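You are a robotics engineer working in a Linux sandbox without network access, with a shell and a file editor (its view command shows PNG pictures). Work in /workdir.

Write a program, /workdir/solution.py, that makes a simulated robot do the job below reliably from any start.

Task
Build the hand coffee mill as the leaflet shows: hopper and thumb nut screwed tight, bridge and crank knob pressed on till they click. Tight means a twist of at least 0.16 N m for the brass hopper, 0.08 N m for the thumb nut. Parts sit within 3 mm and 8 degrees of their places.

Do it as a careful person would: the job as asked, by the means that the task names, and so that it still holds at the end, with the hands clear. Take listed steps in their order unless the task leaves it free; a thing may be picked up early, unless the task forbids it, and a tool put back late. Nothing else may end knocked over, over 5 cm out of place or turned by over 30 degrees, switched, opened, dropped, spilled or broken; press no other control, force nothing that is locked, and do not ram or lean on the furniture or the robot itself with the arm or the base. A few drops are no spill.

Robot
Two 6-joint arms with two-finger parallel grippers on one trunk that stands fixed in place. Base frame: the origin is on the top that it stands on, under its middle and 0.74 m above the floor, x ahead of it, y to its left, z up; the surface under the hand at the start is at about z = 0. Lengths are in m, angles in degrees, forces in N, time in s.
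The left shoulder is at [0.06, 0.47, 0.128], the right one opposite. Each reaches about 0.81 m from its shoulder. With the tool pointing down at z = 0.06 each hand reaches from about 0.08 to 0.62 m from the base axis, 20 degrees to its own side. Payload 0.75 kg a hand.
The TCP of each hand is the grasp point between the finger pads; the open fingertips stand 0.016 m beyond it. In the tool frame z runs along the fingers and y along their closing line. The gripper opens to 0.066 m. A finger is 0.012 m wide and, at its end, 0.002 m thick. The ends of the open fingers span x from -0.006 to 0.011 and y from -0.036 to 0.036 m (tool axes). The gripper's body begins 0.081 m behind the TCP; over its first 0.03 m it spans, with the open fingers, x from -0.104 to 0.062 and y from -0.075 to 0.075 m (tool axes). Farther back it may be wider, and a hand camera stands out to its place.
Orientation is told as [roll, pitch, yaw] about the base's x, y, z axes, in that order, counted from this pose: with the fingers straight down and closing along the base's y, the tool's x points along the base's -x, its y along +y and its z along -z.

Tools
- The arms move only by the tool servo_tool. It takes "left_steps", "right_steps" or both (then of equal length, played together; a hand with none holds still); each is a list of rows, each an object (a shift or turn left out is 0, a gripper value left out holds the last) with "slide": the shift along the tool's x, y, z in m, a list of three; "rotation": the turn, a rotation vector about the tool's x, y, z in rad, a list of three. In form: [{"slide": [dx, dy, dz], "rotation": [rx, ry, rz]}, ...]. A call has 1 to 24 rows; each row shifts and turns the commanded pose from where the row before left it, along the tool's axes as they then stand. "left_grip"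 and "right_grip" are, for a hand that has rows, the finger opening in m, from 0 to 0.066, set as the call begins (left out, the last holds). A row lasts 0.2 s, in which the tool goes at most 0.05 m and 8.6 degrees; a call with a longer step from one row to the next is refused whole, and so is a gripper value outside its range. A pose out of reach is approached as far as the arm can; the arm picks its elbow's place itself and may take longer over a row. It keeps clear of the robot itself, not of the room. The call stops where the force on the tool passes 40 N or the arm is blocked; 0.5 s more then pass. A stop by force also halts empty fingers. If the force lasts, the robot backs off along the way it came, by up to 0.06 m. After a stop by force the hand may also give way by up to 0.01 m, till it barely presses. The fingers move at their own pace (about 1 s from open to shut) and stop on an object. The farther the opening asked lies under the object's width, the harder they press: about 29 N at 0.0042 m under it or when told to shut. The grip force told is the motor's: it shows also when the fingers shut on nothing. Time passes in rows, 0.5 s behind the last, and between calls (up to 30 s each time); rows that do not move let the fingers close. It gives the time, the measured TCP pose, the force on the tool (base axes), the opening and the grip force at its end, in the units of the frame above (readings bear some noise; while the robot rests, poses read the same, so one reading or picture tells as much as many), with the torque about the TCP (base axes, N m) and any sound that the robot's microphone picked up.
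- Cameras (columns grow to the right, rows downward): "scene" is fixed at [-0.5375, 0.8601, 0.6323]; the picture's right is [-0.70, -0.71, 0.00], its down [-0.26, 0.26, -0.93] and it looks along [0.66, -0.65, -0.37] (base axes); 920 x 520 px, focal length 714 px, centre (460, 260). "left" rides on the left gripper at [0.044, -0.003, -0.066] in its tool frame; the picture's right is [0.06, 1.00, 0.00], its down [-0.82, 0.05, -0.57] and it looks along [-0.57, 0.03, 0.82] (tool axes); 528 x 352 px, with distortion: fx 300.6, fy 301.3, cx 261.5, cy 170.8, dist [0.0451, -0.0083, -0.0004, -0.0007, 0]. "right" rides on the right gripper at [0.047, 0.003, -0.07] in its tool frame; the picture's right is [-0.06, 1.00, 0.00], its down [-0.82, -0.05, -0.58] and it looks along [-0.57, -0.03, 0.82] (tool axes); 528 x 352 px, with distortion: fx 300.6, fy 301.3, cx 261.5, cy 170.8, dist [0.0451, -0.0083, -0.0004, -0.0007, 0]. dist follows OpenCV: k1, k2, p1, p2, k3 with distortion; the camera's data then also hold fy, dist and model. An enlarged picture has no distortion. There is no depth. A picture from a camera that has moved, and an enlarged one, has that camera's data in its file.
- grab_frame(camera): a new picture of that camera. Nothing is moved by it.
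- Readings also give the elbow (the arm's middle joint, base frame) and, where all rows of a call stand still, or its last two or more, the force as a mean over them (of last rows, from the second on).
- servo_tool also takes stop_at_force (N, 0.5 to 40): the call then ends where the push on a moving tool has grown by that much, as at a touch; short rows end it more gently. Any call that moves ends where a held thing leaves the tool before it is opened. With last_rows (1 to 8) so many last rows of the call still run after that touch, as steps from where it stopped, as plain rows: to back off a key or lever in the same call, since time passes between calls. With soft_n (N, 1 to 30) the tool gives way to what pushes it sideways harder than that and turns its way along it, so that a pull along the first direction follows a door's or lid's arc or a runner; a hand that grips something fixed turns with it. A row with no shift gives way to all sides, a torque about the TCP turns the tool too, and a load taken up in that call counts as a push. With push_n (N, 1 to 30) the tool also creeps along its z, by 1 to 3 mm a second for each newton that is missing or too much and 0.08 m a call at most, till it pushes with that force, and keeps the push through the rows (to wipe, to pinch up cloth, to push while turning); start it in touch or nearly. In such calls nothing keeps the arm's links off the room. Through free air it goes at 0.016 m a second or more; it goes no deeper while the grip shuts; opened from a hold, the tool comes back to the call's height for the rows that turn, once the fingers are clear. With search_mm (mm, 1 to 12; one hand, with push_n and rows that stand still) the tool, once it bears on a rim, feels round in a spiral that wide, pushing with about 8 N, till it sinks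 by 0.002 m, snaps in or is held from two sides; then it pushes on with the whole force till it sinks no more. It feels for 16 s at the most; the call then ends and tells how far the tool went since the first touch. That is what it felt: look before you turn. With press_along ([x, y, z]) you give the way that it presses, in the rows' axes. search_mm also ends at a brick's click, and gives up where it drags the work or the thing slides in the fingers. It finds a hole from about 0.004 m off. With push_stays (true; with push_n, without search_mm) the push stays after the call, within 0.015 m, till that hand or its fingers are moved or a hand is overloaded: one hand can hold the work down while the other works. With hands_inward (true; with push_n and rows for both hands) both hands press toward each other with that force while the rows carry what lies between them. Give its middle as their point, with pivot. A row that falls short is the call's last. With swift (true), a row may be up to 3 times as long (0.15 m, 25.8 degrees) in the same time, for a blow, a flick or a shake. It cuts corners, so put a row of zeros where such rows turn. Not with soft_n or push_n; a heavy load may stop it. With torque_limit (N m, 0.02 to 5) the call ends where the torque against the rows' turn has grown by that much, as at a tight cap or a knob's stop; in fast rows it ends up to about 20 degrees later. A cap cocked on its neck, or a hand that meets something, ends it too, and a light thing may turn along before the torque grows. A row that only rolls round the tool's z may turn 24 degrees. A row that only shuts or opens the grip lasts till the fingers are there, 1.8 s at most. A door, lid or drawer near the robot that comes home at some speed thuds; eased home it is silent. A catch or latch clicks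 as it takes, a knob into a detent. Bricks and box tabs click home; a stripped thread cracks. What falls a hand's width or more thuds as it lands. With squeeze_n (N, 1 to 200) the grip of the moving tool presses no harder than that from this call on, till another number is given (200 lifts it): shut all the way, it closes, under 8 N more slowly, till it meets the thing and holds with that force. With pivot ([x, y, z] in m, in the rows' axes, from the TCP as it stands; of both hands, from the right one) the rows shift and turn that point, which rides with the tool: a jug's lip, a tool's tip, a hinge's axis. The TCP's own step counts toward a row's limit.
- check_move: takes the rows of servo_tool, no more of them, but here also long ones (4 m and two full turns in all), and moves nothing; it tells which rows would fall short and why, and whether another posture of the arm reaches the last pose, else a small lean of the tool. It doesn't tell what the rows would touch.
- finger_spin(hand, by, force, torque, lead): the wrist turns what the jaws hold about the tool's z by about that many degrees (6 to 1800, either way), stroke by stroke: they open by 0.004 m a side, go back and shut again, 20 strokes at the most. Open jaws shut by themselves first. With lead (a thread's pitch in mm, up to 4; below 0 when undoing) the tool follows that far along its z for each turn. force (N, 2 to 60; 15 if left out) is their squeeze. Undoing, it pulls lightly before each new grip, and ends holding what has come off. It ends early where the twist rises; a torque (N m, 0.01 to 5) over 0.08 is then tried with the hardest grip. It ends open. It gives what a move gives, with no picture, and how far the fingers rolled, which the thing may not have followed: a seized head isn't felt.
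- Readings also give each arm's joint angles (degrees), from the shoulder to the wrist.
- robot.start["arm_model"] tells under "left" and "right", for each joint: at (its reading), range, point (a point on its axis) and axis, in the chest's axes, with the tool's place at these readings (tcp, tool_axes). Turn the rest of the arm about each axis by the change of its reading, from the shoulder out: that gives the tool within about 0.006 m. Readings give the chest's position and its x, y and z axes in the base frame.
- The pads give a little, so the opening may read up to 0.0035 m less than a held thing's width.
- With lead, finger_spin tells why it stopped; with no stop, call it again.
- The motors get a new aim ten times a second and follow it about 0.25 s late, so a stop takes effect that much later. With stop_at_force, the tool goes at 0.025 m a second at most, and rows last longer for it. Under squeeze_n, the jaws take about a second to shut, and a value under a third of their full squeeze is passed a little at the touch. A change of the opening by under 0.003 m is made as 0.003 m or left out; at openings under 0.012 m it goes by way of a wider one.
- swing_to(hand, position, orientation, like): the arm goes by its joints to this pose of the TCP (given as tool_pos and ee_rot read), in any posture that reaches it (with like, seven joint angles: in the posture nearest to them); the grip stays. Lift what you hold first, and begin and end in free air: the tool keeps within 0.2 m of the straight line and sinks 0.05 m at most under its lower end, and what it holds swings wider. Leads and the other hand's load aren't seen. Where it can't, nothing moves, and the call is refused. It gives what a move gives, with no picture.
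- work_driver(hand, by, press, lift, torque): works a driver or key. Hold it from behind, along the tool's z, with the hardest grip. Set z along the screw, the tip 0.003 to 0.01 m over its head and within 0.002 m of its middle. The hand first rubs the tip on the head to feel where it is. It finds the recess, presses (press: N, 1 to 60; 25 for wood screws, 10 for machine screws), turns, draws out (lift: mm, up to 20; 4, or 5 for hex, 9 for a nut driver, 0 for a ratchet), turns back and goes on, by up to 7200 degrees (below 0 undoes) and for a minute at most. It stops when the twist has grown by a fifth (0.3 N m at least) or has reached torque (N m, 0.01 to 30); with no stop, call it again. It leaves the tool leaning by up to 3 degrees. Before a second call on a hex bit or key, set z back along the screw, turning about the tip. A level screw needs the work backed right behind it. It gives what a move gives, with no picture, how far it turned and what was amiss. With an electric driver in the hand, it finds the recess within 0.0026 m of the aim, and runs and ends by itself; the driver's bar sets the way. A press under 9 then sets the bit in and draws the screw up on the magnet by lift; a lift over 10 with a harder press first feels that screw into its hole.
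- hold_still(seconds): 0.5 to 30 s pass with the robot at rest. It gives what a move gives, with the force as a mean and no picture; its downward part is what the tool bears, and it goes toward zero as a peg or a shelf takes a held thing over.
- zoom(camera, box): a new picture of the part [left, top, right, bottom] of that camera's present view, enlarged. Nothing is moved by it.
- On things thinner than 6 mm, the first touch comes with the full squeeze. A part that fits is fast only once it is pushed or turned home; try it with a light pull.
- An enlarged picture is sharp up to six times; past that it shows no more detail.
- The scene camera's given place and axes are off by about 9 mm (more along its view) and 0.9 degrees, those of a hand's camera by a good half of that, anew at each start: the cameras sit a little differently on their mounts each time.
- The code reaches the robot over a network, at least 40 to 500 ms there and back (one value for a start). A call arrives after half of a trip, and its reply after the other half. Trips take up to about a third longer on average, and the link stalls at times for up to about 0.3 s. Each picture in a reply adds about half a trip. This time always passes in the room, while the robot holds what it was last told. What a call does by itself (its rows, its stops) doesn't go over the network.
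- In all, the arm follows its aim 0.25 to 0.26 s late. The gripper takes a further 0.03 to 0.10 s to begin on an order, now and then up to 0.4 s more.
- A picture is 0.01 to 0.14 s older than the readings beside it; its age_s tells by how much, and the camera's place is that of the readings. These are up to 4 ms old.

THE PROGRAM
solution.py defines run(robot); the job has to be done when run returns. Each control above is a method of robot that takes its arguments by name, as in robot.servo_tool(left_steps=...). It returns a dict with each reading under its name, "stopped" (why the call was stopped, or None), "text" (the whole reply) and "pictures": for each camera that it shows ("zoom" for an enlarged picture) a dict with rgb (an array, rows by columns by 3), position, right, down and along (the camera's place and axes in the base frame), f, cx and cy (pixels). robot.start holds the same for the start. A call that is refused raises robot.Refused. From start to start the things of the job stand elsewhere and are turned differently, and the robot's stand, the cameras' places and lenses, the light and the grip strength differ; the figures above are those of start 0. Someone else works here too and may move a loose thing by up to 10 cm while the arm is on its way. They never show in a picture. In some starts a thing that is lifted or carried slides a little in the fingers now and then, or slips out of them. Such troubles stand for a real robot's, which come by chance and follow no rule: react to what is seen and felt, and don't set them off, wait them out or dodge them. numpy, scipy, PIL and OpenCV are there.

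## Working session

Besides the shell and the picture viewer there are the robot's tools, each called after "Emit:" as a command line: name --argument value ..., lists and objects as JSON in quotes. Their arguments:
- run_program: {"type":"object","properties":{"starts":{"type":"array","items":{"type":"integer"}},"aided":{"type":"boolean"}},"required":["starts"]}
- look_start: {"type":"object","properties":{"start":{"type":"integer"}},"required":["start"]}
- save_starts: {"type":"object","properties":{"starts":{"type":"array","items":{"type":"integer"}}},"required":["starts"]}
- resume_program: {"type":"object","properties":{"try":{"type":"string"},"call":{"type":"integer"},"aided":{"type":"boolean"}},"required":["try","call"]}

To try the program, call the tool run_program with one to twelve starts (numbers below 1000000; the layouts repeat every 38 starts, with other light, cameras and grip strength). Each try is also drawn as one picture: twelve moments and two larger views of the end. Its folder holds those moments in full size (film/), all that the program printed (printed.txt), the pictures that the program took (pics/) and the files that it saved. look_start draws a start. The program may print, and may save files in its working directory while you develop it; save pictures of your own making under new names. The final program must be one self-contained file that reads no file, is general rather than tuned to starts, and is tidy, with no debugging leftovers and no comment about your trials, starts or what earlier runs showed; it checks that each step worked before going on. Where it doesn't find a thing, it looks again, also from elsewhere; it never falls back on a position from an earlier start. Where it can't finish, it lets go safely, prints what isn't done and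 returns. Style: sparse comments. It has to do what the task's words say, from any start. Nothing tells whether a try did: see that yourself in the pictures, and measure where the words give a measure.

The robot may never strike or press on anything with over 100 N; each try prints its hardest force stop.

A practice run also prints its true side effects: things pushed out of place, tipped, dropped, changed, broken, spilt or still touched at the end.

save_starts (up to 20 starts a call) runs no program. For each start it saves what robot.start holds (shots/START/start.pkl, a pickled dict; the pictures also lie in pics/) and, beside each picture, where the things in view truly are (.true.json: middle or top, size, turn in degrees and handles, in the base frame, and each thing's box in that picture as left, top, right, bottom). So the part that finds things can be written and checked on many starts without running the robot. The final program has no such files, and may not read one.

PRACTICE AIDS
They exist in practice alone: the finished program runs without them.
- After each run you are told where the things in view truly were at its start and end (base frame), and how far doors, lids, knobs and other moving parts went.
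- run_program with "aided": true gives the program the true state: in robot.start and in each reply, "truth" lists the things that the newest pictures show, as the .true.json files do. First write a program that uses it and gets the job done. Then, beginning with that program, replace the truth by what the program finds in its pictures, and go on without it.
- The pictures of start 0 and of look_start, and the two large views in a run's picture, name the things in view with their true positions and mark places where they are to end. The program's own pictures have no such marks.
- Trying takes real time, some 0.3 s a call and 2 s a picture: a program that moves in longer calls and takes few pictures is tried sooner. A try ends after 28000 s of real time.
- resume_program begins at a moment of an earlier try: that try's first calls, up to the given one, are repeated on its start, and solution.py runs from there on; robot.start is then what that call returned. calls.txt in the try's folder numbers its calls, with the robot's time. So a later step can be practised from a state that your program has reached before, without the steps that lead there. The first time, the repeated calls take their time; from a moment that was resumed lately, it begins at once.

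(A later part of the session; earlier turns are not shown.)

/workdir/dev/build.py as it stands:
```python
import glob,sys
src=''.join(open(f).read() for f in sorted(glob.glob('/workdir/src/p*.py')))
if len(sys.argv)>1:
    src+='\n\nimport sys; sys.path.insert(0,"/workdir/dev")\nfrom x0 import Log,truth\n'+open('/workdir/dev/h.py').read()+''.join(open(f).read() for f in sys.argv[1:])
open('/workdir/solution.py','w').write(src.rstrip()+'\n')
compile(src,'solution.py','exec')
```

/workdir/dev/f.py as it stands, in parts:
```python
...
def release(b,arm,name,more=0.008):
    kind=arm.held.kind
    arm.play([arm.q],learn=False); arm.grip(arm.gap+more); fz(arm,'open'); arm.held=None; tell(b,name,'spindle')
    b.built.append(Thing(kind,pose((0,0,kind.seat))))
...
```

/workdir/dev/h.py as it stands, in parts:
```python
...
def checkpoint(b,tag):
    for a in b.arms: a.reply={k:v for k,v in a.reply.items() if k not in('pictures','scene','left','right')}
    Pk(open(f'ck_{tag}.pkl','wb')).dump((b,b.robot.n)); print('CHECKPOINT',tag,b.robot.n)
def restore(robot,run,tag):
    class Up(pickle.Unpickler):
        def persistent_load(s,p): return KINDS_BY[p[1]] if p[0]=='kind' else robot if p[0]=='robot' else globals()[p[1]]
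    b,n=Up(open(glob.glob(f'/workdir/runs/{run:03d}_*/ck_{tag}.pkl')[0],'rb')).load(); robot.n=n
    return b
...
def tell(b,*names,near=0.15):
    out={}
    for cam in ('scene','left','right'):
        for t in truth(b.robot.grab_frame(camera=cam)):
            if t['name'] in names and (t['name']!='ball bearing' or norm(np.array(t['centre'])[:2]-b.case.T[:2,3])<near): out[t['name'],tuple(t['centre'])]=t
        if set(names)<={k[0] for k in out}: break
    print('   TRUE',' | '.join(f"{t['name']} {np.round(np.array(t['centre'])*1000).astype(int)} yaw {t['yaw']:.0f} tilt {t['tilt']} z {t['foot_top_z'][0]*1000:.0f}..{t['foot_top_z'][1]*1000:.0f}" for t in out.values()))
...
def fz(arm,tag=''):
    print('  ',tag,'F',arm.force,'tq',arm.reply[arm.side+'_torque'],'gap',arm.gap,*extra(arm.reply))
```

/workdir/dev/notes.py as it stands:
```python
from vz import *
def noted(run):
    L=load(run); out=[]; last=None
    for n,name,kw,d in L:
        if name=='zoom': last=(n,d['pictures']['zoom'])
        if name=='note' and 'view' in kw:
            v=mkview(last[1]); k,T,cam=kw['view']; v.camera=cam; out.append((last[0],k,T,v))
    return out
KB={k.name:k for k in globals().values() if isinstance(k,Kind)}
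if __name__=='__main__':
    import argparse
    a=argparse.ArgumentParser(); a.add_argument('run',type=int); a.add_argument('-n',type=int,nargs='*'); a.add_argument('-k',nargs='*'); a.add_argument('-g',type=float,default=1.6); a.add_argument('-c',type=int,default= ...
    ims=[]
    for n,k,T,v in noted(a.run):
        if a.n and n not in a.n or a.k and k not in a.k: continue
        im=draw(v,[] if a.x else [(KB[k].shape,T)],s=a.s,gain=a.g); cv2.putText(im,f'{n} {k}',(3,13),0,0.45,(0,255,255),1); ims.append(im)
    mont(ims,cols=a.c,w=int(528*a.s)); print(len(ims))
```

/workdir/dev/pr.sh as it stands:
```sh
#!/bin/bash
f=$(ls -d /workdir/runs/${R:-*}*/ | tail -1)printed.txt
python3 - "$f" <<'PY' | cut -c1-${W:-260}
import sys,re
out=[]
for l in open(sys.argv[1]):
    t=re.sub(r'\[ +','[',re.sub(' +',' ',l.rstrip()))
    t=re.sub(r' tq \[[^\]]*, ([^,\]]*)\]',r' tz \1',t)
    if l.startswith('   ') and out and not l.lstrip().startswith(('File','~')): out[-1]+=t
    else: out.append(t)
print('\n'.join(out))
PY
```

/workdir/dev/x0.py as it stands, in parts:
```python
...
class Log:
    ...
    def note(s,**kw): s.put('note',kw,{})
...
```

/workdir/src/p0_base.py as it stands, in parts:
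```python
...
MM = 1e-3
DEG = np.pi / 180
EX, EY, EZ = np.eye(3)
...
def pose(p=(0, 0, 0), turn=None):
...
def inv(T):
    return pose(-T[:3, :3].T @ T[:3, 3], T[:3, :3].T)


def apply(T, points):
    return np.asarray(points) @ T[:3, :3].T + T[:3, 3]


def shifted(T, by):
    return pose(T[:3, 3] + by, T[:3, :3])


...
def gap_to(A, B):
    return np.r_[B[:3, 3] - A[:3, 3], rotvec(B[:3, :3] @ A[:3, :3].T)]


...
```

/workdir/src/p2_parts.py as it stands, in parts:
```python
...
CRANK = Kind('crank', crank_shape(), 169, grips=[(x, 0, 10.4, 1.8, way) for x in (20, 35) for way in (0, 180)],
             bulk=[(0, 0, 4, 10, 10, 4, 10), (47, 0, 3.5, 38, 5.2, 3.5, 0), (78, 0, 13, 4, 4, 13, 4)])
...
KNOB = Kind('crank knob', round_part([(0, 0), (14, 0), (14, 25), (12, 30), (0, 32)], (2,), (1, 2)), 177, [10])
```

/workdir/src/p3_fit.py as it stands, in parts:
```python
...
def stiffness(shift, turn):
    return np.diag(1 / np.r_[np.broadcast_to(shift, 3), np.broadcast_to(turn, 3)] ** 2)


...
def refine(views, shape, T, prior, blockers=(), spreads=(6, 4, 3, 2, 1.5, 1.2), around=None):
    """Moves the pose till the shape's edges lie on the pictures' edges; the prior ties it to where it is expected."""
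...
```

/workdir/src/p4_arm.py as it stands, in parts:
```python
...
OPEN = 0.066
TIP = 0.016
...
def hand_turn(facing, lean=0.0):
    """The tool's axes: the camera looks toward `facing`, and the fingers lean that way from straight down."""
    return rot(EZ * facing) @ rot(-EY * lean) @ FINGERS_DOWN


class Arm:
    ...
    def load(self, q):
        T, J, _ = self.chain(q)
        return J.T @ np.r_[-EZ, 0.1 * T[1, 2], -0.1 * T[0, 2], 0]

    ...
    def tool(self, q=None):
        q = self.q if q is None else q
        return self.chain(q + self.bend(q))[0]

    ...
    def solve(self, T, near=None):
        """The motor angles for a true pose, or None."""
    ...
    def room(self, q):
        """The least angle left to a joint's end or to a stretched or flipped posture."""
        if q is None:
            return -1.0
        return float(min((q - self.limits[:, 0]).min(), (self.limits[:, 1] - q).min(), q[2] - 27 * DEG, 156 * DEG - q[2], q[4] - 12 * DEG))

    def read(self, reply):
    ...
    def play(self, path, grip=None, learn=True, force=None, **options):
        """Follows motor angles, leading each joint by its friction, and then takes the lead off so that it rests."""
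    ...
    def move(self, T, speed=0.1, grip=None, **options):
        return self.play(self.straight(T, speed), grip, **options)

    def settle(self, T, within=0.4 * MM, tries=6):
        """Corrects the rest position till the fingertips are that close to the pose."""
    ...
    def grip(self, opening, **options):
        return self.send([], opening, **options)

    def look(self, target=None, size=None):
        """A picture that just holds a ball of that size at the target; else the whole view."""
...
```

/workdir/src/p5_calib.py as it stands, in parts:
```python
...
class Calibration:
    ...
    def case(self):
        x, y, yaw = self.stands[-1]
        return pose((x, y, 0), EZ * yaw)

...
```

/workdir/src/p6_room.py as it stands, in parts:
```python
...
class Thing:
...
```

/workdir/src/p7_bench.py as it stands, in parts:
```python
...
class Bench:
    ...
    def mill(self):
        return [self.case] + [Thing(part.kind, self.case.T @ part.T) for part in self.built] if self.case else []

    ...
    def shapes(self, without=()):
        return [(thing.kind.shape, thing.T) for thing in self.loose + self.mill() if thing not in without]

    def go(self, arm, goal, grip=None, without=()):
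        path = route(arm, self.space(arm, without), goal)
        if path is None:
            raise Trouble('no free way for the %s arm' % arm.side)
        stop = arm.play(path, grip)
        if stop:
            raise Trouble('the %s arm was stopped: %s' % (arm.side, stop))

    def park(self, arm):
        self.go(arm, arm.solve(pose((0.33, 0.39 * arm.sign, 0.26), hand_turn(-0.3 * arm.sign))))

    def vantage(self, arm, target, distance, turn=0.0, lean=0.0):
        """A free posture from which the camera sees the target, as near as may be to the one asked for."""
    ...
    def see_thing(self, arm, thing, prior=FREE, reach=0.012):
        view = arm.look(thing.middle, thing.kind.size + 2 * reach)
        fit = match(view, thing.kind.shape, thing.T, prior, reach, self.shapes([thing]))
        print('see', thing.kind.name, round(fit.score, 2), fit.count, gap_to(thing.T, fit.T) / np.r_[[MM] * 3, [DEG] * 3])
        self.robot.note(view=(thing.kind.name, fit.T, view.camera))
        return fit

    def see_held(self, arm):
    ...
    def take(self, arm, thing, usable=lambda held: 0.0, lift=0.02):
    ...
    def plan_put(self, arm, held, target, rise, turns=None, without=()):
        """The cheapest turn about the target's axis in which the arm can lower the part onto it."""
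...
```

View /tmp/a.png

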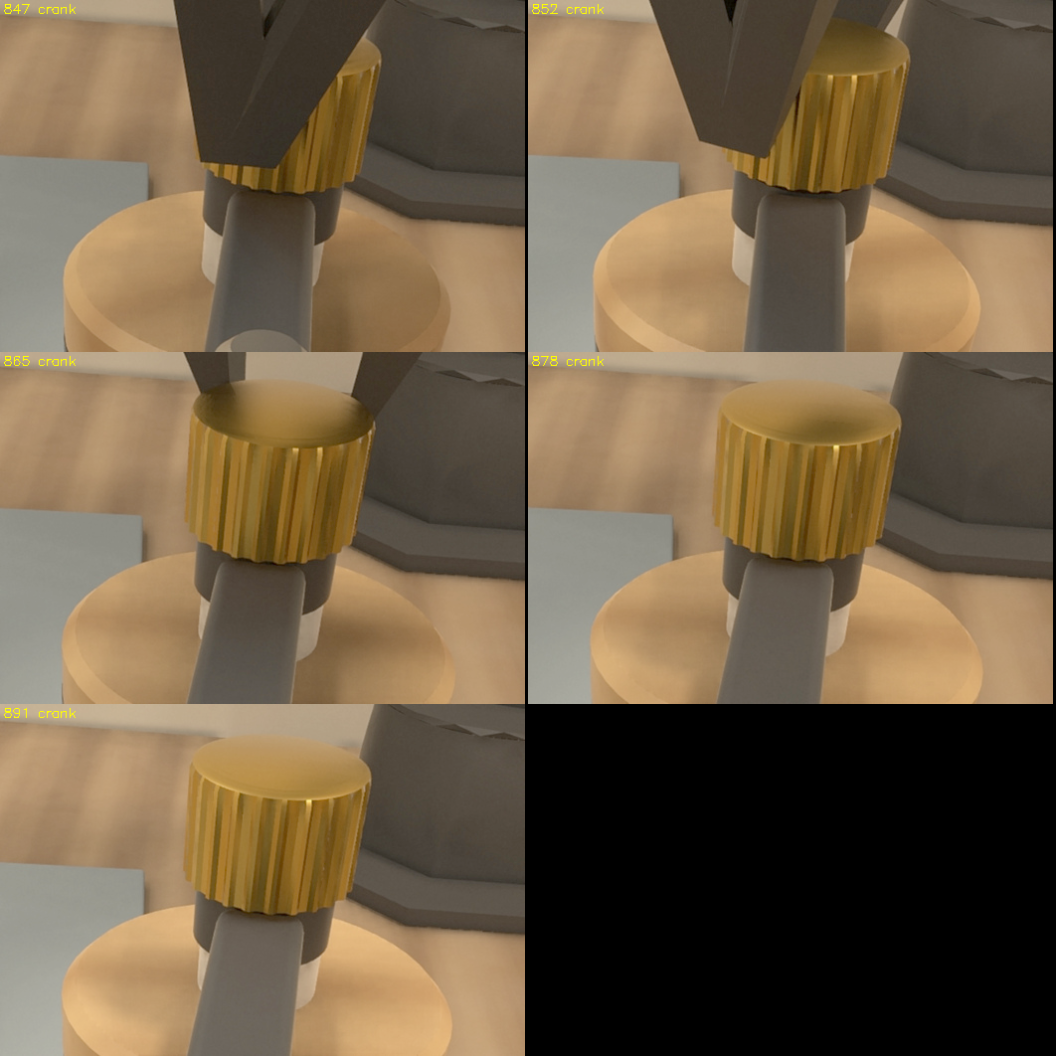

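```bash
cd /workdir
cat > dev/t6.py <<'E'
def see_crank(b,arm,size=0.13):
    crank=[t for t in b.built if t.kind is CRANK][0]; T=b.case.T@crank.T
    v=arm.look(apply(T,(0.045,0,0.008)),size)
    if arm.held: v.blockers.append((arm.held.kind.shape,v.tool@arm.held.T))
    bl=[(k,X) for k,X in b.shapes() if k is not CRANK.shape]
    prior=stiffness((1.5*MM,1.5*MM,1*MM),(3*DEG,3*DEG,10*DEG))
    fit=max((refine([v],CRANK.shape,T@pose(turn=EZ*a*DEG),prior,bl,(10,8,6,4,3,2,1.5,1.2)) for a in (-10,-5,0,5,10)),key=lambda f:f.score)
    robot=b.robot; robot.note(view=('crank',fit.T,v.camera)); crank.T=inv(b.case.T)@fit.T
    print('crank',round(fit.score,2),fit.count,gap_to(pose((0,0,0.169)),crank.T)/U,'pin',apply(fit.T,(0.078,0,0.026))/MM)
    return fit.T
def run(robot):
    robot=Log(robot); b=restore(robot,33,'nut_tight'); arm=b.right; L=b.left
    arm.lost=True; arm.move(shifted(arm.tool(),EZ*0.005),grip=OPEN); L.grip(0.03); L.move(shifted(L.tool(),EY*0.04)); tell(b,'crank','spindle','thumb nut')
    b.built[-1].T=pose((0,0,0.1785)); b.park(L)
    mid=apply(b.case.T,(0.045,0,0.175))
    b.go(arm,b.vantage(arm,mid,0.17,0,20*DEG)); C=see_crank(b,arm)
    th=[t for t in b.loose if t.kind is KNOB][0]; skip=[b.case]
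    target=lambda z:pose(apply(C,(0.078,0,0.007+z)))
    plan=lambda held:b.plan_put(arm,held,target(0.005),EZ*0.025,None,b.mill())
    b.take(arm,th,lambda held:plan(held)[0],0.02); tell(b,'crank knob')
    cost,turn=plan(arm.held.T); print(cost,turn,arm.held.T)
    P=lambda z:target(z)@pose(turn=EZ*turn)@inv(arm.held.T)
    rel=lambda:gap_to(target(0)@pose(turn=EZ*turn),arm.tool()@arm.held.T)/U
    b.go(arm,arm.solve(P(0.032))); b.see_held(arm); C=see_crank(b,arm)
    arm.move(P(0.026),0.04); arm.move(P(0.022),0.03); arm.settle(P(0.022),0.6*MM,4); print(rel())
    checkpoint(b,'knob_over')
    for z in (0.016,0.011,0.006,0.001):
        arm.move(P(z),0.03,learn=False); print('to',z,rel()); fz(arm); tell(b,'crank knob','crank')
    b.see_held(arm); checkpoint(b,'knob_on')
    for F in (6,12,18):
        h=rel()[2]*MM; arm.move(P(h-0.002),0.02,force=-EZ*F); print('push',F,rel()); fz(arm); tell(b,'crank knob','crank','mill case')
    b.see_held(arm)
    release(b,arm,'crank knob'); b.built.pop(); tell(b,'crank knob','crank','mill case')
    checkpoint(b,'knob_let')
E
python3 dev/build.py dev/e.py dev/f.py dev/t6.py
```

```text
(no output)
```

Emit:
resume_program --try "033_start14" --call 891 --aided true

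```text
start 14: the program ran to its end; ended at 1374 s after 58 calls; force stops 0; side effects: none; picture: runs/034_start14/film.png
truly, at the start (base frame, m): mill case middle [0.332, -0.009, 0.045], turned 43.0 degrees; grounds drawer middle [0.245, 0.271, 0.029], turned -90.0 degrees; ball bearing middle [0.173, 0.213, 0.004], turned 102.0 degrees; ball bearing middle [0.225, 0.183, 0.013], turned -171.0 degrees; spindle middle [0.445, 0.348, 0.074], turned -90.0 degrees; cone burr middle [0.479, 0.391, 0.019], turned 158.0 degrees; ring burr middle [0.496, 0.234, 0.022], turned 116.0 degrees; hopper lid middle [0.27, -0.262, 0.015], turned 105.0 degrees; spacer middle [0.081, -0.3, 0.004], turned -41.0 degrees; crank middle [0.336, -0.197, 0.022], turned 2.0 degrees; brass hopper middle [0.403, 0.252, 0.04], turned -73.0 degrees; bearing bridge middle [0.159, -0.158, 0.007], turned 100.0 degrees; thumb nut middle [0.363, -0.305, 0.017], turned 18.0 degrees; crank knob middle [0.42, -0.382, 0.025], turned 144.0 degrees; crank board middle [0.371, -0.256, 0.008], turned -87.0 degrees; burr board middle [0.359, 0.263, 0.017], turned -90.0 degrees
truly, at the end (base frame, m): mill case middle [0.201, 0.002, 0.045], turned 91.0 degrees; hopper lid middle [0.201, 0.003, 0.156], turned 89.0 degrees; crank middle [0.204, 0.042, 0.18], turned 86.0 degrees; brass hopper middle [0.201, 0.002, 0.111], turned -142.0 degrees; thumb nut middle [0.201, 0.003, 0.186], turned -110.0 degrees; crank knob middle [0.207, 0.082, 0.19], turned -174.0 degrees; burr board middle [0.359, 0.263, 0.017], turned -90.0 degrees; crank board middle [0.371, -0.256, 0.008], turned -87.0 degrees
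TRUE crank knob [ 419 -382   45] yaw 144 tilt 0 z 28..61
4.5056892147375684 3.490658503988659 [[ 0.48  0.83 -0.28  0.01]
 [ 0.87 -0.5   0.   -0.  ]
 [-0.14 -0.24 -0.96  0.03]
 [ 0.    0.    0.    1.  ]]
held crank knob 0.91 74 [ 0.   -0.02  0.02  0.03  0.   -0.02] gap 0.0269
crank 0.56 33 [ 1.05 -0.1   0.06  1.87  1.84 -5.9 ] pin [205.06  82.24 193.3 ]
[ 0.62 -0.76 23.71 -0.31 -0.06 -0.16]
CHECKPOINT knob_over 927
to 0.016 [ 1.79  1.11 13.86 -0.13 -0.18 -0.25]
    F [ 5.3 18.4  7.3] tq [-0.16, 0.1, 0.07] gap 0.0269
   TRUE crank [205  42 181] yaw 84 tilt 3 z 165..196 | crank knob [209  83 204] yaw -160 tilt 0 z 188..220
to 0.011 [ 0.7   0.67 10.36  0.01 -0.01 -0.02]
    F [ 3.8 14.5  5. ] tq [-0.09, 0.11, -0.07] gap 0.0269
   TRUE crank [205  42 181] yaw 85 tilt 3 z 166..196 | crank knob [208  82 201] yaw -160 tilt 0 z 185..217
to 0.006 [ 0.38 -0.47  5.63 -0.02 -0.19  0.09]
    F [-1.9 -7.6 -4. ] tq [0.12, 0.07, -0.02] gap 0.0269
   TRUE crank [205  42 182] yaw 85 tilt 1 z 168..196 | crank knob [208  81 197] yaw -160 tilt 0 z 180..213
to 0.001 [ 0.17 -0.12  1.6   0.29 -0.15  0.09]
    F [-2.1 -8.  -4.3] tq [0.13, 0.06, 0.0] gap 0.0269
   TRUE crank [205  42 181] yaw 85 tilt 2 z 166..196 | crank knob [208  81 192] yaw -160 tilt 0 z 176..208
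held crank knob 0.9 75 [ 0.01  0.   -0.    0.02  0.01 -0.02] gap 0.0269
CHECKPOINT knob_on 936
push 6 [-1.07 -0.61 -1.05 -0.08  0.1   0.16]
    F [-2.1 -6.8 -1.7] tq [0.13, -0.08, -0.08] gap 0.0267
   TRUE mill case [201   2  45] yaw 91 tilt 0 z 0..90 | crank [204  41 180] yaw 86 tilt 4 z 163..196 | crank knob [207  81 189] yaw -161 tilt 3 z 172..206
push 12 [-0.97 -0.51 -2.85 -0.08  0.1   0.15]
    F [ 4.8 17.5 15.5] tq [-0.12, 0.11, 0.03] gap 0.0267
   TRUE mill case [201   2  45] yaw 91 tilt 0 z 0..90 | crank [204  41 179] yaw 86 tilt 5 z 162..197 | crank knob [207  81 188] yaw -161 tilt 3 z 171..205
push 18 [-1.97 -3.61 -9.04 -1.27  0.26  0.23]
    F [-2.9 -7.4  7.8] tq [0.2, -0.1, -0.05] gap 0.0258
   TRUE mill case [201   2  45] yaw 91 tilt 0 z 0..90 | crank [204  42 179] yaw 86 tilt 6 z 161..197 | crank knob [206  82 187] yaw -174 tilt 6 z 169..204
held crank knob 0.53 61 [-4.2   0.   -5.26  0.19 -5.86 -0.08] gap 0.0258
   open F [-2.7 -8.7 -3.9] tq [0.07, 0.1, -0.02] gap 0.0337
   TRUE crank knob [207  82 190] yaw -174 tilt 3 z 173..207
   TRUE mill case [201   2  45] yaw 91 tilt 0 z 0..90 | crank [204  42 180] yaw 86 tilt 3 z 165..196 | crank knob [207  82 190] yaw -174 tilt 3 z 173..207
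CHECKPOINT knob_let 949
```

```bash
cd /workdir; bash dev/pr.sh; cd dev; python3 notes.py 34 -c 3
```

```text
 TRUE crank [205 42 181] yaw 85 tilt 2 z 167..196 | thumb nut [202 3 186] yaw -115 tilt 0 z 178..194
crank 0.76 102 [0.48 -0.03 0.04 1.43 1.75 -6.73] pin [205.95 81.53 193.44]
see crank knob 0.84 95 [-4.84 -0.09 -0.06 -0.2 0.07 -0.01]
see crank knob 0.87 82 [-0.15 -0.54 0.36 -0.13 0.03 0.04]
at grip [-0.48 -0.77 -0.18]
held crank knob 0.93 75 [0.06 0.49 -0.3 0.14 -0.03 -0.09] gap 0.0269 TRUE crank knob [419 -382 45] yaw 144 tilt 0 z 28..61
4.5056892147375684 3.490658503988659 [[0.48 0.83 -0.28 0.01]
 [0.87 -0.5 0. -0. ]
 [-0.14 -0.24 -0.96 0.03]
 [0. 0. 0. 1. ]]
held crank knob 0.91 74 [0. -0.02 0.02 0.03 0. -0.02] gap 0.0269
crank 0.56 33 [1.05 -0.1 0.06 1.87 1.84 -5.9 ] pin [205.06 82.24 193.3 ]
[0.62 -0.76 23.71 -0.31 -0.06 -0.16]
CHECKPOINT knob_over 927
to 0.016 [1.79 1.11 13.86 -0.13 -0.18 -0.25] F [5.3 18.4 7.3] tz 0.07 gap 0.0269 TRUE crank [205 42 181] yaw 84 tilt 3 z 165..196 | crank knob [209 83 204] yaw -160 tilt 0 z 188..220
to 0.011 [0.7 0.67 10.36 0.01 -0.01 -0.02] F [3.8 14.5 5. ] tz -0.07 gap 0.0269 TRUE crank [205 42 181] yaw 85 tilt 3 z 166..196 | crank knob [208 82 201] yaw -160 tilt 0 z 185..217
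to 0.006 [0.38 -0.47 5.63 -0.02 -0.19 0.09] F [-1.9 -7.6 -4. ] tz -0.02 gap 0.0269 TRUE crank [205 42 182] yaw 85 tilt 1 z 168..196 | crank knob [208 81 197] yaw -160 tilt 0 z 180..213
to 0.001 [0.17 -0.12 1.6 0.29 -0.15 0.09] F [-2.1 -8. -4.3] tz 0.0 gap 0.0269 TRUE crank [205 42 181] yaw 85 tilt 2 z 166..196 | crank knob [208 81 192] yaw -160 tilt 0 z 176..208
held crank knob 0.9 75 [0.01 0. -0. 0.02 0.01 -0.02] gap 0.0269
CHECKPOINT knob_on 936
push 6 [-1.07 -0.61 -1.05 -0.08 0.1 0.16] F [-2.1 -6.8 -1.7] tz -0.08 gap 0.0267 TRUE mill case [201 2 45] yaw 91 tilt 0 z 0..90 | crank [204 41 180] yaw 86 tilt 4 z 163..196 | crank knob [207 81 189] yaw -161 tilt 3 z 172..206
push 12 [-0.97 -0.51 -2.85 -0.08 0.1 0.15] F [4.8 17.5 15.5] tz 0.03 gap 0.0267 TRUE mill case [201 2 45] yaw 91 tilt 0 z 0..90 | crank [204 41 179] yaw 86 tilt 5 z 162..197 | crank knob [207 81 188] yaw -161 tilt 3 z 171..205
push 18 [-1.97 -3.61 -9.04 -1.27 0.26 0.23] F [-2.9 -7.4 7.8] tz -0.05 gap 0.0258 TRUE mill case [201 2 45] yaw 91 tilt 0 z 0..90 | crank [204 42 179] yaw 86 tilt 6 z 161..197 | crank knob [206 82 187] yaw -174 tilt 6 z 169..204
held crank knob 0.53 61 [-4.2 0. -5.26 0.19 -5.86 -0.08] gap 0.0258 open F [-2.7 -8.7 -3.9] tz -0.02 gap 0.0337 TRUE crank knob [207 82 190] yaw -174 tilt 3 z 173..207 TRUE mill case [201 2 45] yaw 91 tilt 0 z 0..90 | crank [204 42 180] yaw 86 tilt 3 z 165..19
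CHECKPOINT knob_let 949
8
```

View /tmp/a.png

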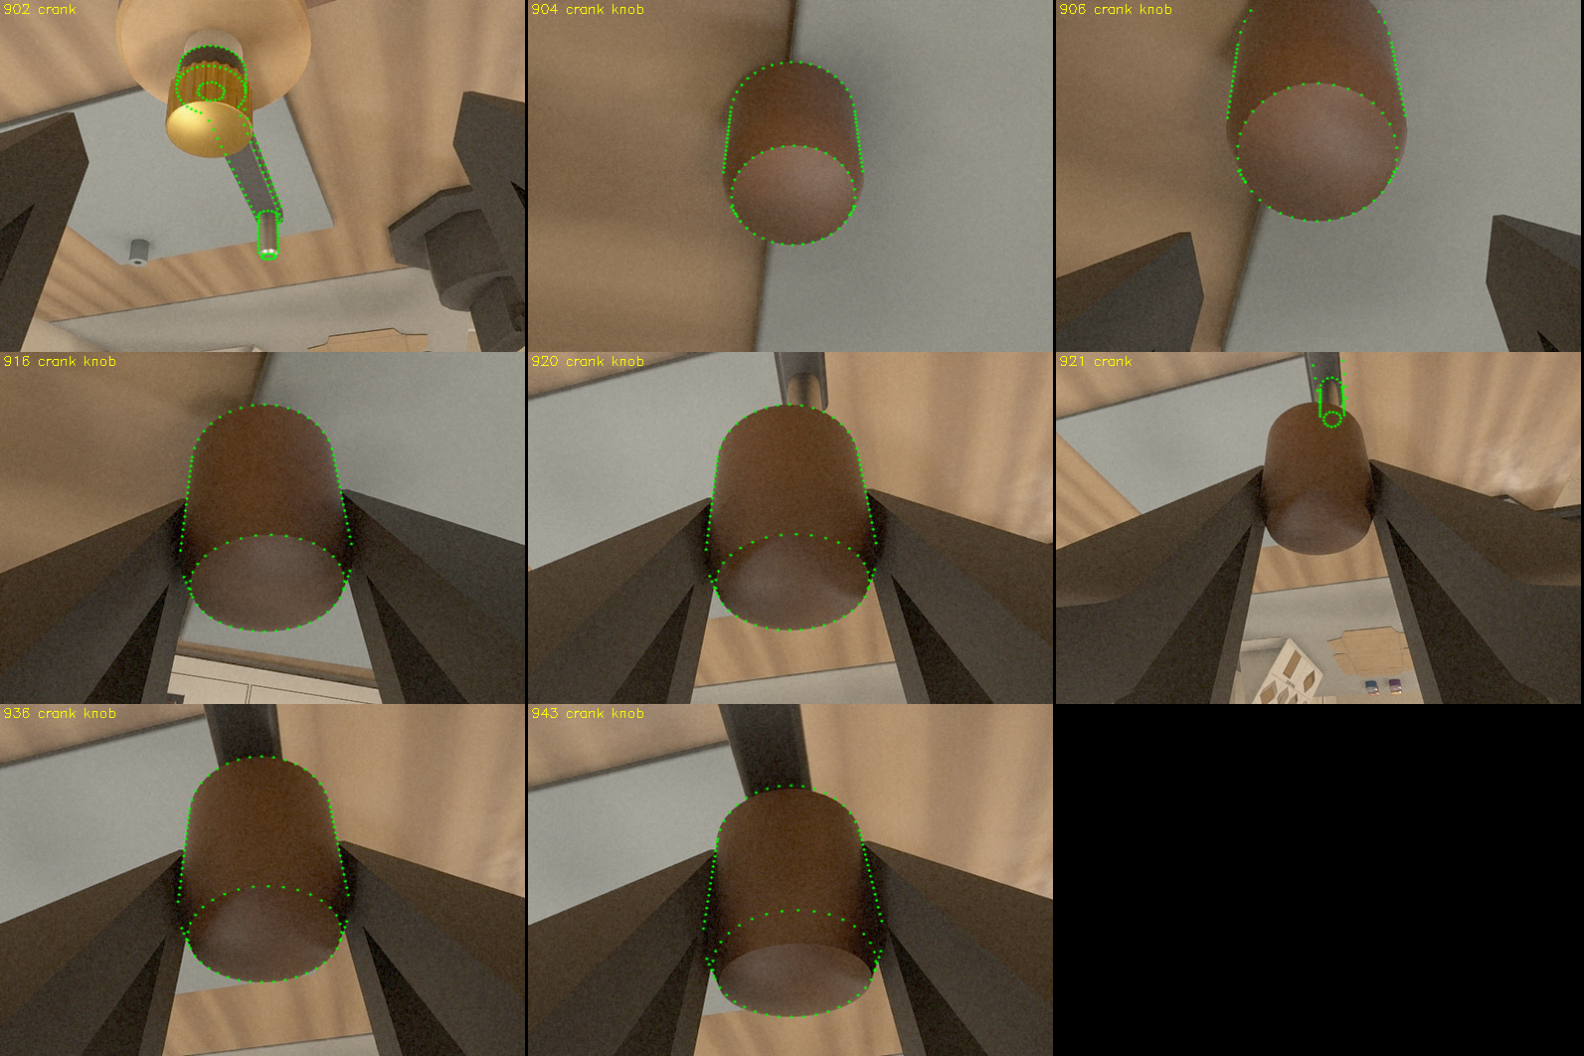

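```bash
cd /workdir
python3 - <<'E'
s=open('dev/t6.py').read()
s=s[:s.index('def run(')]+'''def run(robot):
    robot=Log(robot); b=restore(robot,34,'knob_let'); arm=b.right
    arm.lost=True; arm.move(shifted(arm.tool(),EZ*0.036),0.05); print(arm.q/DEG)
    crank=[t for t in b.built if t.kind is CRANK][0]; C=b.case.T@crank.T
    K=C@pose((0.078,0,0.008)); th=Thing(KNOB,K); K=b.see_thing(arm,th,stiffness(3*MM,3*DEG),0.006).T; top=apply(K,(0,0,0.032)); print(top)
    R=arm.tool()[:3,:3]
    P=lambda h:pose(top+EZ*h,R)@pose((-0.004,0,-TIP))
    arm.move(P(0.008),0.05,grip=0.01); arm.settle(P(0.005),0.7*MM,2)
    for F in (5,12,18,22,26,30,34):
        h=gap_to(P(0),arm.tool())[2]
        arm.move(P(min(h,0.005)-0.003),0.02,force=-EZ*F); print('press',F,gap_to(P(0),arm.tool())/U); fz(arm); tell(b,'crank knob','crank','mill case')
        if 'snap' in arm.reply['text']: break
    arm.move(P(0.02),0.03,learn=False); tell(b,'crank knob','crank','mill case','thumb nut')
    b.park(arm); L=b.left
    for a in (0,40,-40):
        b.go(L,b.vantage(L,top-EZ*0.03,0.13,a*DEG,50*DEG)); v=L.look(top-EZ*0.025,0.06); robot.note(view=('crank knob',K,v.camera))
    tell(b,'crank knob','crank','spindle','thumb nut'); b.park(L)
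'''
open('dev/t6.py','w').write(s)
E
python3 dev/build.py dev/e.py dev/f.py dev/t6.py
```

```text
(no output)
```

Emit:
resume_program --try "034_start14" --call 949 --aided true

```text
start 14: the program crashed; ended at 1390 s after 13 calls; force stops 0; side effects: mill knob is still touched; picture: runs/035_start14/film.png
truly, at the start (base frame, m): mill case middle [0.332, -0.009, 0.045], turned 43.0 degrees; grounds drawer middle [0.245, 0.271, 0.029], turned -90.0 degrees; ball bearing middle [0.173, 0.213, 0.004], turned 102.0 degrees; ball bearing middle [0.225, 0.183, 0.013], turned -171.0 degrees; spindle middle [0.445, 0.348, 0.074], turned -90.0 degrees; cone burr middle [0.479, 0.391, 0.019], turned 158.0 degrees; ring burr middle [0.496, 0.234, 0.022], turned 116.0 degrees; hopper lid middle [0.27, -0.262, 0.015], turned 105.0 degrees; spacer middle [0.081, -0.3, 0.004], turned -41.0 degrees; crank middle [0.336, -0.197, 0.022], turned 2.0 degrees; brass hopper middle [0.403, 0.252, 0.04], turned -73.0 degrees; bearing bridge middle [0.159, -0.158, 0.007], turned 100.0 degrees; thumb nut middle [0.363, -0.305, 0.017], turned 18.0 degrees; crank knob middle [0.42, -0.382, 0.025], turned 144.0 degrees; crank board middle [0.371, -0.256, 0.008], turned -87.0 degrees; burr board middle [0.359, 0.263, 0.017], turned -90.0 degrees
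truly, at the end (base frame, m): mill case middle [0.201, 0.002, 0.045], turned 91.0 degrees; hopper lid middle [0.201, 0.003, 0.156], turned 89.0 degrees; spacer middle [0.201, 0.003, 0.165], turned -97.0 degrees; crank middle [0.204, 0.044, 0.176], turned 85.0 degrees; brass hopper middle [0.201, 0.002, 0.111], turned -142.0 degrees; bearing bridge middle [0.201, 0.003, 0.143], turned 93.0 degrees; thumb nut middle [0.201, 0.004, 0.188], turned -108.0 degrees; crank knob middle [0.208, 0.084, 0.179], turned -172.0 degrees; burr board middle [0.359, 0.263, 0.017], turned -90.0 degrees; crank board middle [0.371, -0.256, 0.008], turned -87.0 degrees
[75.39 38.98 30.48  0.29 94.7  -2.43]
see crank knob 0.94 94 [-0.07 -0.09 -1.32 -1.94 -1.5   0.11]
[0.2  0.08 0.21]
press 5 [-0.95 -2.51 -0.56 -0.25  0.1  -0.04]
    F [ -4.  -14.6  -1.8] tq [0.02, -0.02, 0.01] gap 0.0097
   TRUE mill case [201   2  45] yaw 91 tilt 0 z 0..90 | crank [204  43 179] yaw 86 tilt 5 z 162..197 | crank knob [207  83 188] yaw -172 tilt 5 z 171..206
press 12 [-0.56 -3.32 -3.83 -0.86  0.14 -0.06]
    F [ -4.7 -12.7   4.4] tq [0.11, 0.07, 0.03] gap 0.0099
   TRUE mill case [201   2  45] yaw 91 tilt 0 z 0..90 | crank [204  43 178] yaw 86 tilt 7 z 160..197 | crank knob [207  83 186] yaw -172 tilt 5 z 168..203
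press 18 [-1.19 -4.93 -5.63 -0.94  0.17  0.22]
    F [ 0.3  5.3 18.4] tq [-0.14, 0.0, -0.01] gap 0.0099
   TRUE mill case [201   2  45] yaw 91 tilt 0 z 0..90 | crank [204  43 178] yaw 86 tilt 8 z 158..197 | crank knob [207  84 184] yaw -172 tilt 7 z 166..202
press 22 [ -1.29  -5.53 -10.96  -1.82   0.36   0.23]
    F [ -3.9 -14.8  12.6] tq [0.11, 0.01, 0.03] gap 0.0101 heard: snap
   TRUE mill case [201   2  45] yaw 91 tilt 0 z 0..90 | crank [204  44 176] yaw 85 tilt 11 z 154..198 | crank knob [208  84 179] yaw -172 tilt 10 z 160..198
Traceback (most recent call last):
  File "solution.py", line 1297, in run
    arm.move(P(0.02),0.03,learn=False); tell(b,'crank knob','crank','mill case','thumb nut')
    ~~~~~~~~^^^^^^^^^^^^^^^^^^^^^^^^^^
  File "solution.py", line 674, in move
    return self.play(self.straight(T, speed), grip, **options)
                     ~~~~~~~~~~~~~^^^^^^^^^^
  File "solution.py", line 669, in straight
    raise Trouble('a pose is out of reach of the %s arm' % self.side)
<run_path>.Trouble: a pose is out of reach of the right arm
```

```bash
cd /workdir; bash dev/pr.sh; cd dev; python3 notes.py 35 -x -c 2
```

```text
[75.39 38.98 30.48 0.29 94.7 -2.43]
see crank knob 0.94 94 [-0.07 -0.09 -1.32 -1.94 -1.5 0.11]
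[0.2 0.08 0.21]
press 5 [-0.95 -2.51 -0.56 -0.25 0.1 -0.04] F [-4. -14.6 -1.8] tz 0.01 gap 0.0097 TRUE mill case [201 2 45] yaw 91 tilt 0 z 0..90 | crank [204 43 179] yaw 86 tilt 5 z 162..197 | crank knob [207 83 188] yaw -172 tilt 5 z 171..206
press 12 [-0.56 -3.32 -3.83 -0.86 0.14 -0.06] F [-4.7 -12.7 4.4] tz 0.03 gap 0.0099 TRUE mill case [201 2 45] yaw 91 tilt 0 z 0..90 | crank [204 43 178] yaw 86 tilt 7 z 160..197 | crank knob [207 83 186] yaw -172 tilt 5 z 168..203
press 18 [-1.19 -4.93 -5.63 -0.94 0.17 0.22] F [0.3 5.3 18.4] tz -0.01 gap 0.0099 TRUE mill case [201 2 45] yaw 91 tilt 0 z 0..90 | crank [204 43 178] yaw 86 tilt 8 z 158..197 | crank knob [207 84 184] yaw -172 tilt 7 z 166..202
press 22 [-1.29 -5.53 -10.96 -1.82 0.36 0.23] F [-3.9 -14.8 12.6] tz 0.03 gap 0.0101 heard: snap TRUE mill case [201 2 45] yaw 91 tilt 0 z 0..90 | crank [204 44 176] yaw 85 tilt 11 z 154..198 | crank knob [208 84 179] yaw -172 tilt 10 z 160..198
Traceback (most recent call last):
 File "solution.py", line 1297, in run arm.move(P(0.02),0.03,learn=False); tell(b,'crank knob','crank','mill case','thumb nut')
 File "solution.py", line 674, in move return self.play(self.straight(T, speed), grip, **options)
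 File "solution.py", line 669, in straight raise Trouble('a pose is out of reach of the %s arm' % self.side)
<run_path>.Trouble: a pose is out of reach of the right arm
1
```

View /tmp/a.png

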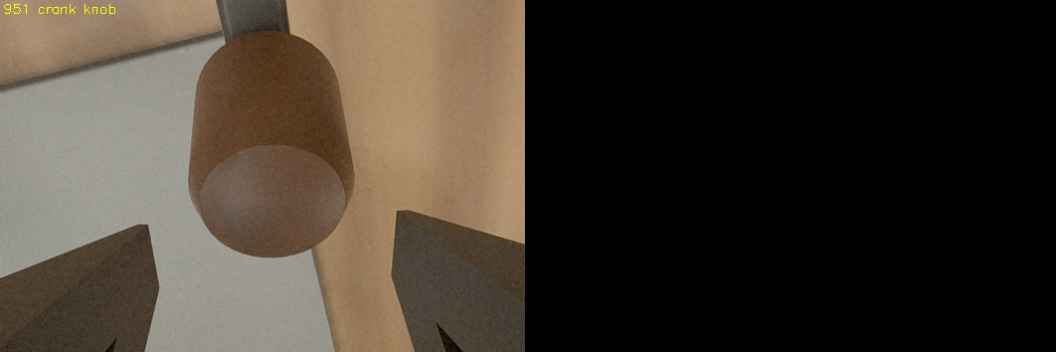

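```bash
cd /workdir
python3 - <<'E'
s=open('dev/t6.py').read()
s=s[:s.index('def run(')]+'''def run(robot):
    robot=Log(robot); b=restore(robot,34,'knob_let'); arm=b.right; L=b.left
    arm.lost=True; arm.move(shifted(arm.tool(),EZ*0.03),0.05)
    crank=[t for t in b.built if t.kind is CRANK][0]; b.built.append(Thing(KNOB,crank.T@pose((0.078,0,0.009)))); b.park(arm)
    K=b.case.T@b.built[-1].T; knob=b.built.pop()
    def pinch(out,roll): return pose(apply(K,(0,0,0.0115)),b.case.T[:3,:3]@hand_turn(np.pi,88*DEG))@pose(turn=EZ*roll)@pose((-0.003,0,-0.006-out))
    for r in (90,-90): q=L.solve(pinch(0.0,r*DEG)); print(r,q/DEG,L.room(q))
    r=min((90*DEG,-90*DEG),key=lambda r:abs(L.solve(pinch(0,r))[5]))
    b.go(L,L.solve(pinch(0.045,r)),OPEN)
    K=b.see_thing(L,Thing(KNOB,K),stiffness(3*MM,3*DEG),0.008).T; see_crank(b,L)
    L.settle(pinch(0.03,r),MM,2); L.move(pinch(0,r),0.04); L.settle(pinch(0,r),0.7*MM,3); tell(b,'crank knob','crank','thumb nut')
    def look(): v=L.look(apply(K,(0,0,0.01)),0.07); robot.note(view=('crank knob',K,v.camera))
    look()
    for sq in (10,16,22,200):
        L.grip(0,squeeze_n=sq); fz(L,sq); print(L.reply['left_gripper_force']); L.grip(None); fz(L); tell(b,'crank knob','crank','thumb nut'); look()
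    L.grip(OPEN); L.move(pinch(0.04,r),0.04); look(); tell(b,'crank knob','crank','thumb nut','spindle')
    b.park(L)
'''
open('dev/t6.py','w').write(s)
E
python3 dev/build.py dev/e.py dev/f.py dev/t6.py
```

```text
(no output)
```

Emit:
resume_program --try "034_start14" --call 949 --aided true

```text
start 14: the program ran to its end; ended at 1419 s after 35 calls; force stops 0; side effects: none; picture: runs/036_start14/film.png
truly, at the start (base frame, m): mill case middle [0.332, -0.009, 0.045], turned 43.0 degrees; grounds drawer middle [0.245, 0.271, 0.029], turned -90.0 degrees; ball bearing middle [0.173, 0.213, 0.004], turned 102.0 degrees; ball bearing middle [0.225, 0.183, 0.013], turned -171.0 degrees; spindle middle [0.445, 0.348, 0.074], turned -90.0 degrees; cone burr middle [0.479, 0.391, 0.019], turned 158.0 degrees; ring burr middle [0.496, 0.234, 0.022], turned 116.0 degrees; hopper lid middle [0.27, -0.262, 0.015], turned 105.0 degrees; spacer middle [0.081, -0.3, 0.004], turned -41.0 degrees; crank middle [0.336, -0.197, 0.022], turned 2.0 degrees; brass hopper middle [0.403, 0.252, 0.04], turned -73.0 degrees; bearing bridge middle [0.159, -0.158, 0.007], turned 100.0 degrees; thumb nut middle [0.363, -0.305, 0.017], turned 18.0 degrees; crank knob middle [0.42, -0.382, 0.025], turned 144.0 degrees; crank board middle [0.371, -0.256, 0.008], turned -87.0 degrees; burr board middle [0.359, 0.263, 0.017], turned -90.0 degrees
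truly, at the end (base frame, m): mill case middle [0.201, 0.002, 0.045], turned 91.0 degrees; hopper lid middle [0.201, 0.003, 0.156], turned 89.0 degrees; spacer middle [0.201, 0.003, 0.165], turned -97.0 degrees; crank middle [0.204, 0.042, 0.18], turned 86.0 degrees; brass hopper middle [0.201, 0.002, 0.111], turned -142.0 degrees; bearing bridge middle [0.201, 0.002, 0.143], turned 93.0 degrees; thumb nut middle [0.201, 0.003, 0.186], turned -109.0 degrees; crank knob middle [0.207, 0.082, 0.189], turned -174.0 degrees; burr board middle [0.359, 0.263, 0.017], turned -90.0 degrees; crank board middle [0.371, -0.256, 0.008], turned -87.0 degrees; mill leaflet middle [0.63, -0.275, 0.133], turned -90.0 degrees
90 [ 53.66  -3.25 145.22 136.38  56.56 114.29] 0.18818510622188223
-90 [ 52.4   -2.66 144.51 134.89  57.04 -64.89] 0.2005324151235368
see crank knob 0.7 47 [-4.28  5.01  0.24 -0.47 -0.76  0.04]
crank 0.23 95 [  1.05  -0.13  -0.01   0.86   3.33 -12.59] pin [213.76  81.61 191.22]
   TRUE crank [204  42 180] yaw 86 tilt 3 z 165..196 | thumb nut [201   3 186] yaw -110 tilt 1 z 179..194 | crank knob [207  82 190] yaw -174 tilt 3 z 173..207
   10 F [-0.2 -0.4 -1. ] tq [-0.09, -0.04, 0.08] gap 0.0414
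9.3
    F [ 0.1  0.1 -1. ] tq [-0.09, -0.07, 0.04] gap 0.0414
   TRUE crank [204  42 181] yaw 86 tilt 2 z 166..196 | thumb nut [201   3 186] yaw -109 tilt 0 z 179..194 | crank knob [207  82 192] yaw -174 tilt 2 z 175..208
   16 F [ 1.4 -0.8 -0.9] tq [0.04, 0.07, 0.02] gap 0.041
15.2
    F [ 0.9 -0.2 -0.7] tq [0.02, 0.06, 0.02] gap 0.041
   TRUE crank [204  42 181] yaw 86 tilt 2 z 166..196 | thumb nut [201   3 186] yaw -109 tilt 0 z 179..194 | crank knob [207  82 192] yaw -174 tilt 2 z 175..208
   22 F [-0.1  0.4 -0.3] tq [0.04, 0.1, 0.04] gap 0.0407
19.0
    F [ 0.2 -0.4  0.5] tq [-0.02, 0.1, 0.0] gap 0.0407
   TRUE crank [204  42 181] yaw 86 tilt 2 z 167..196 | thumb nut [201   3 186] yaw -109 tilt 0 z 179..194 | crank knob [207  82 192] yaw -174 tilt 2 z 176..209
   200 F [-0.5  0.2  2.1] tq [0.2, 0.09, 0.06] gap 0.0395 heard: snap
28.8
    F [-1.1  0.   2.1] tq [0.16, 0.07, 0.05] gap 0.0395
   TRUE crank [204  42 182] yaw 86 tilt 2 z 167..196 | thumb nut [201   3 186] yaw -109 tilt 0 z 179..194 | crank knob [207  81 192] yaw -174 tilt 2 z 175..208
   TRUE crank [204  42 180] yaw 86 tilt 3 z 164..196 | thumb nut [201   3 186] yaw -109 tilt 1 z 179..194 | crank knob [207  82 189] yaw -174 tilt 3 z 172..206
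```

```bash
cd /workdir; bash dev/pr.sh; cd dev; python3 notes.py 36 -x -c 3
```

```text
90 [53.66 -3.25 145.22 136.38 56.56 114.29] 0.18818510622188223
-90 [52.4 -2.66 144.51 134.89 57.04 -64.89] 0.2005324151235368
see crank knob 0.7 47 [-4.28 5.01 0.24 -0.47 -0.76 0.04]
crank 0.23 95 [1.05 -0.13 -0.01 0.86 3.33 -12.59] pin [213.76 81.61 191.22] TRUE crank [204 42 180] yaw 86 tilt 3 z 165..196 | thumb nut [201 3 186] yaw -110 tilt 1 z 179..194 | crank knob [207 82 190] yaw -174 tilt 3 z 173..207 10 F [-0.2 -0.4 -1. ] tz 0.08 g
9.3 F [0.1 0.1 -1. ] tz 0.04 gap 0.0414 TRUE crank [204 42 181] yaw 86 tilt 2 z 166..196 | thumb nut [201 3 186] yaw -109 tilt 0 z 179..194 | crank knob [207 82 192] yaw -174 tilt 2 z 175..208 16 F [1.4 -0.8 -0.9] tz 0.02 gap 0.041
15.2 F [0.9 -0.2 -0.7] tz 0.02 gap 0.041 TRUE crank [204 42 181] yaw 86 tilt 2 z 166..196 | thumb nut [201 3 186] yaw -109 tilt 0 z 179..194 | crank knob [207 82 192] yaw -174 tilt 2 z 175..208 22 F [-0.1 0.4 -0.3] tz 0.04 gap 0.0407
19.0 F [0.2 -0.4 0.5] tz 0.0 gap 0.0407 TRUE crank [204 42 181] yaw 86 tilt 2 z 167..196 | thumb nut [201 3 186] yaw -109 tilt 0 z 179..194 | crank knob [207 82 192] yaw -174 tilt 2 z 176..209 200 F [-0.5 0.2 2.1] tz 0.06 gap 0.0395 heard: snap
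28.8 F [-1.1 0. 2.1] tz 0.05 gap 0.0395 TRUE crank [204 42 182] yaw 86 tilt 2 z 167..196 | thumb nut [201 3 186] yaw -109 tilt 0 z 179..194 | crank knob [207 81 192] yaw -174 tilt 2 z 175..208 TRUE crank [204 42 180] yaw 86 tilt 3 z 164..196 | thumb nut [201 3
8
```

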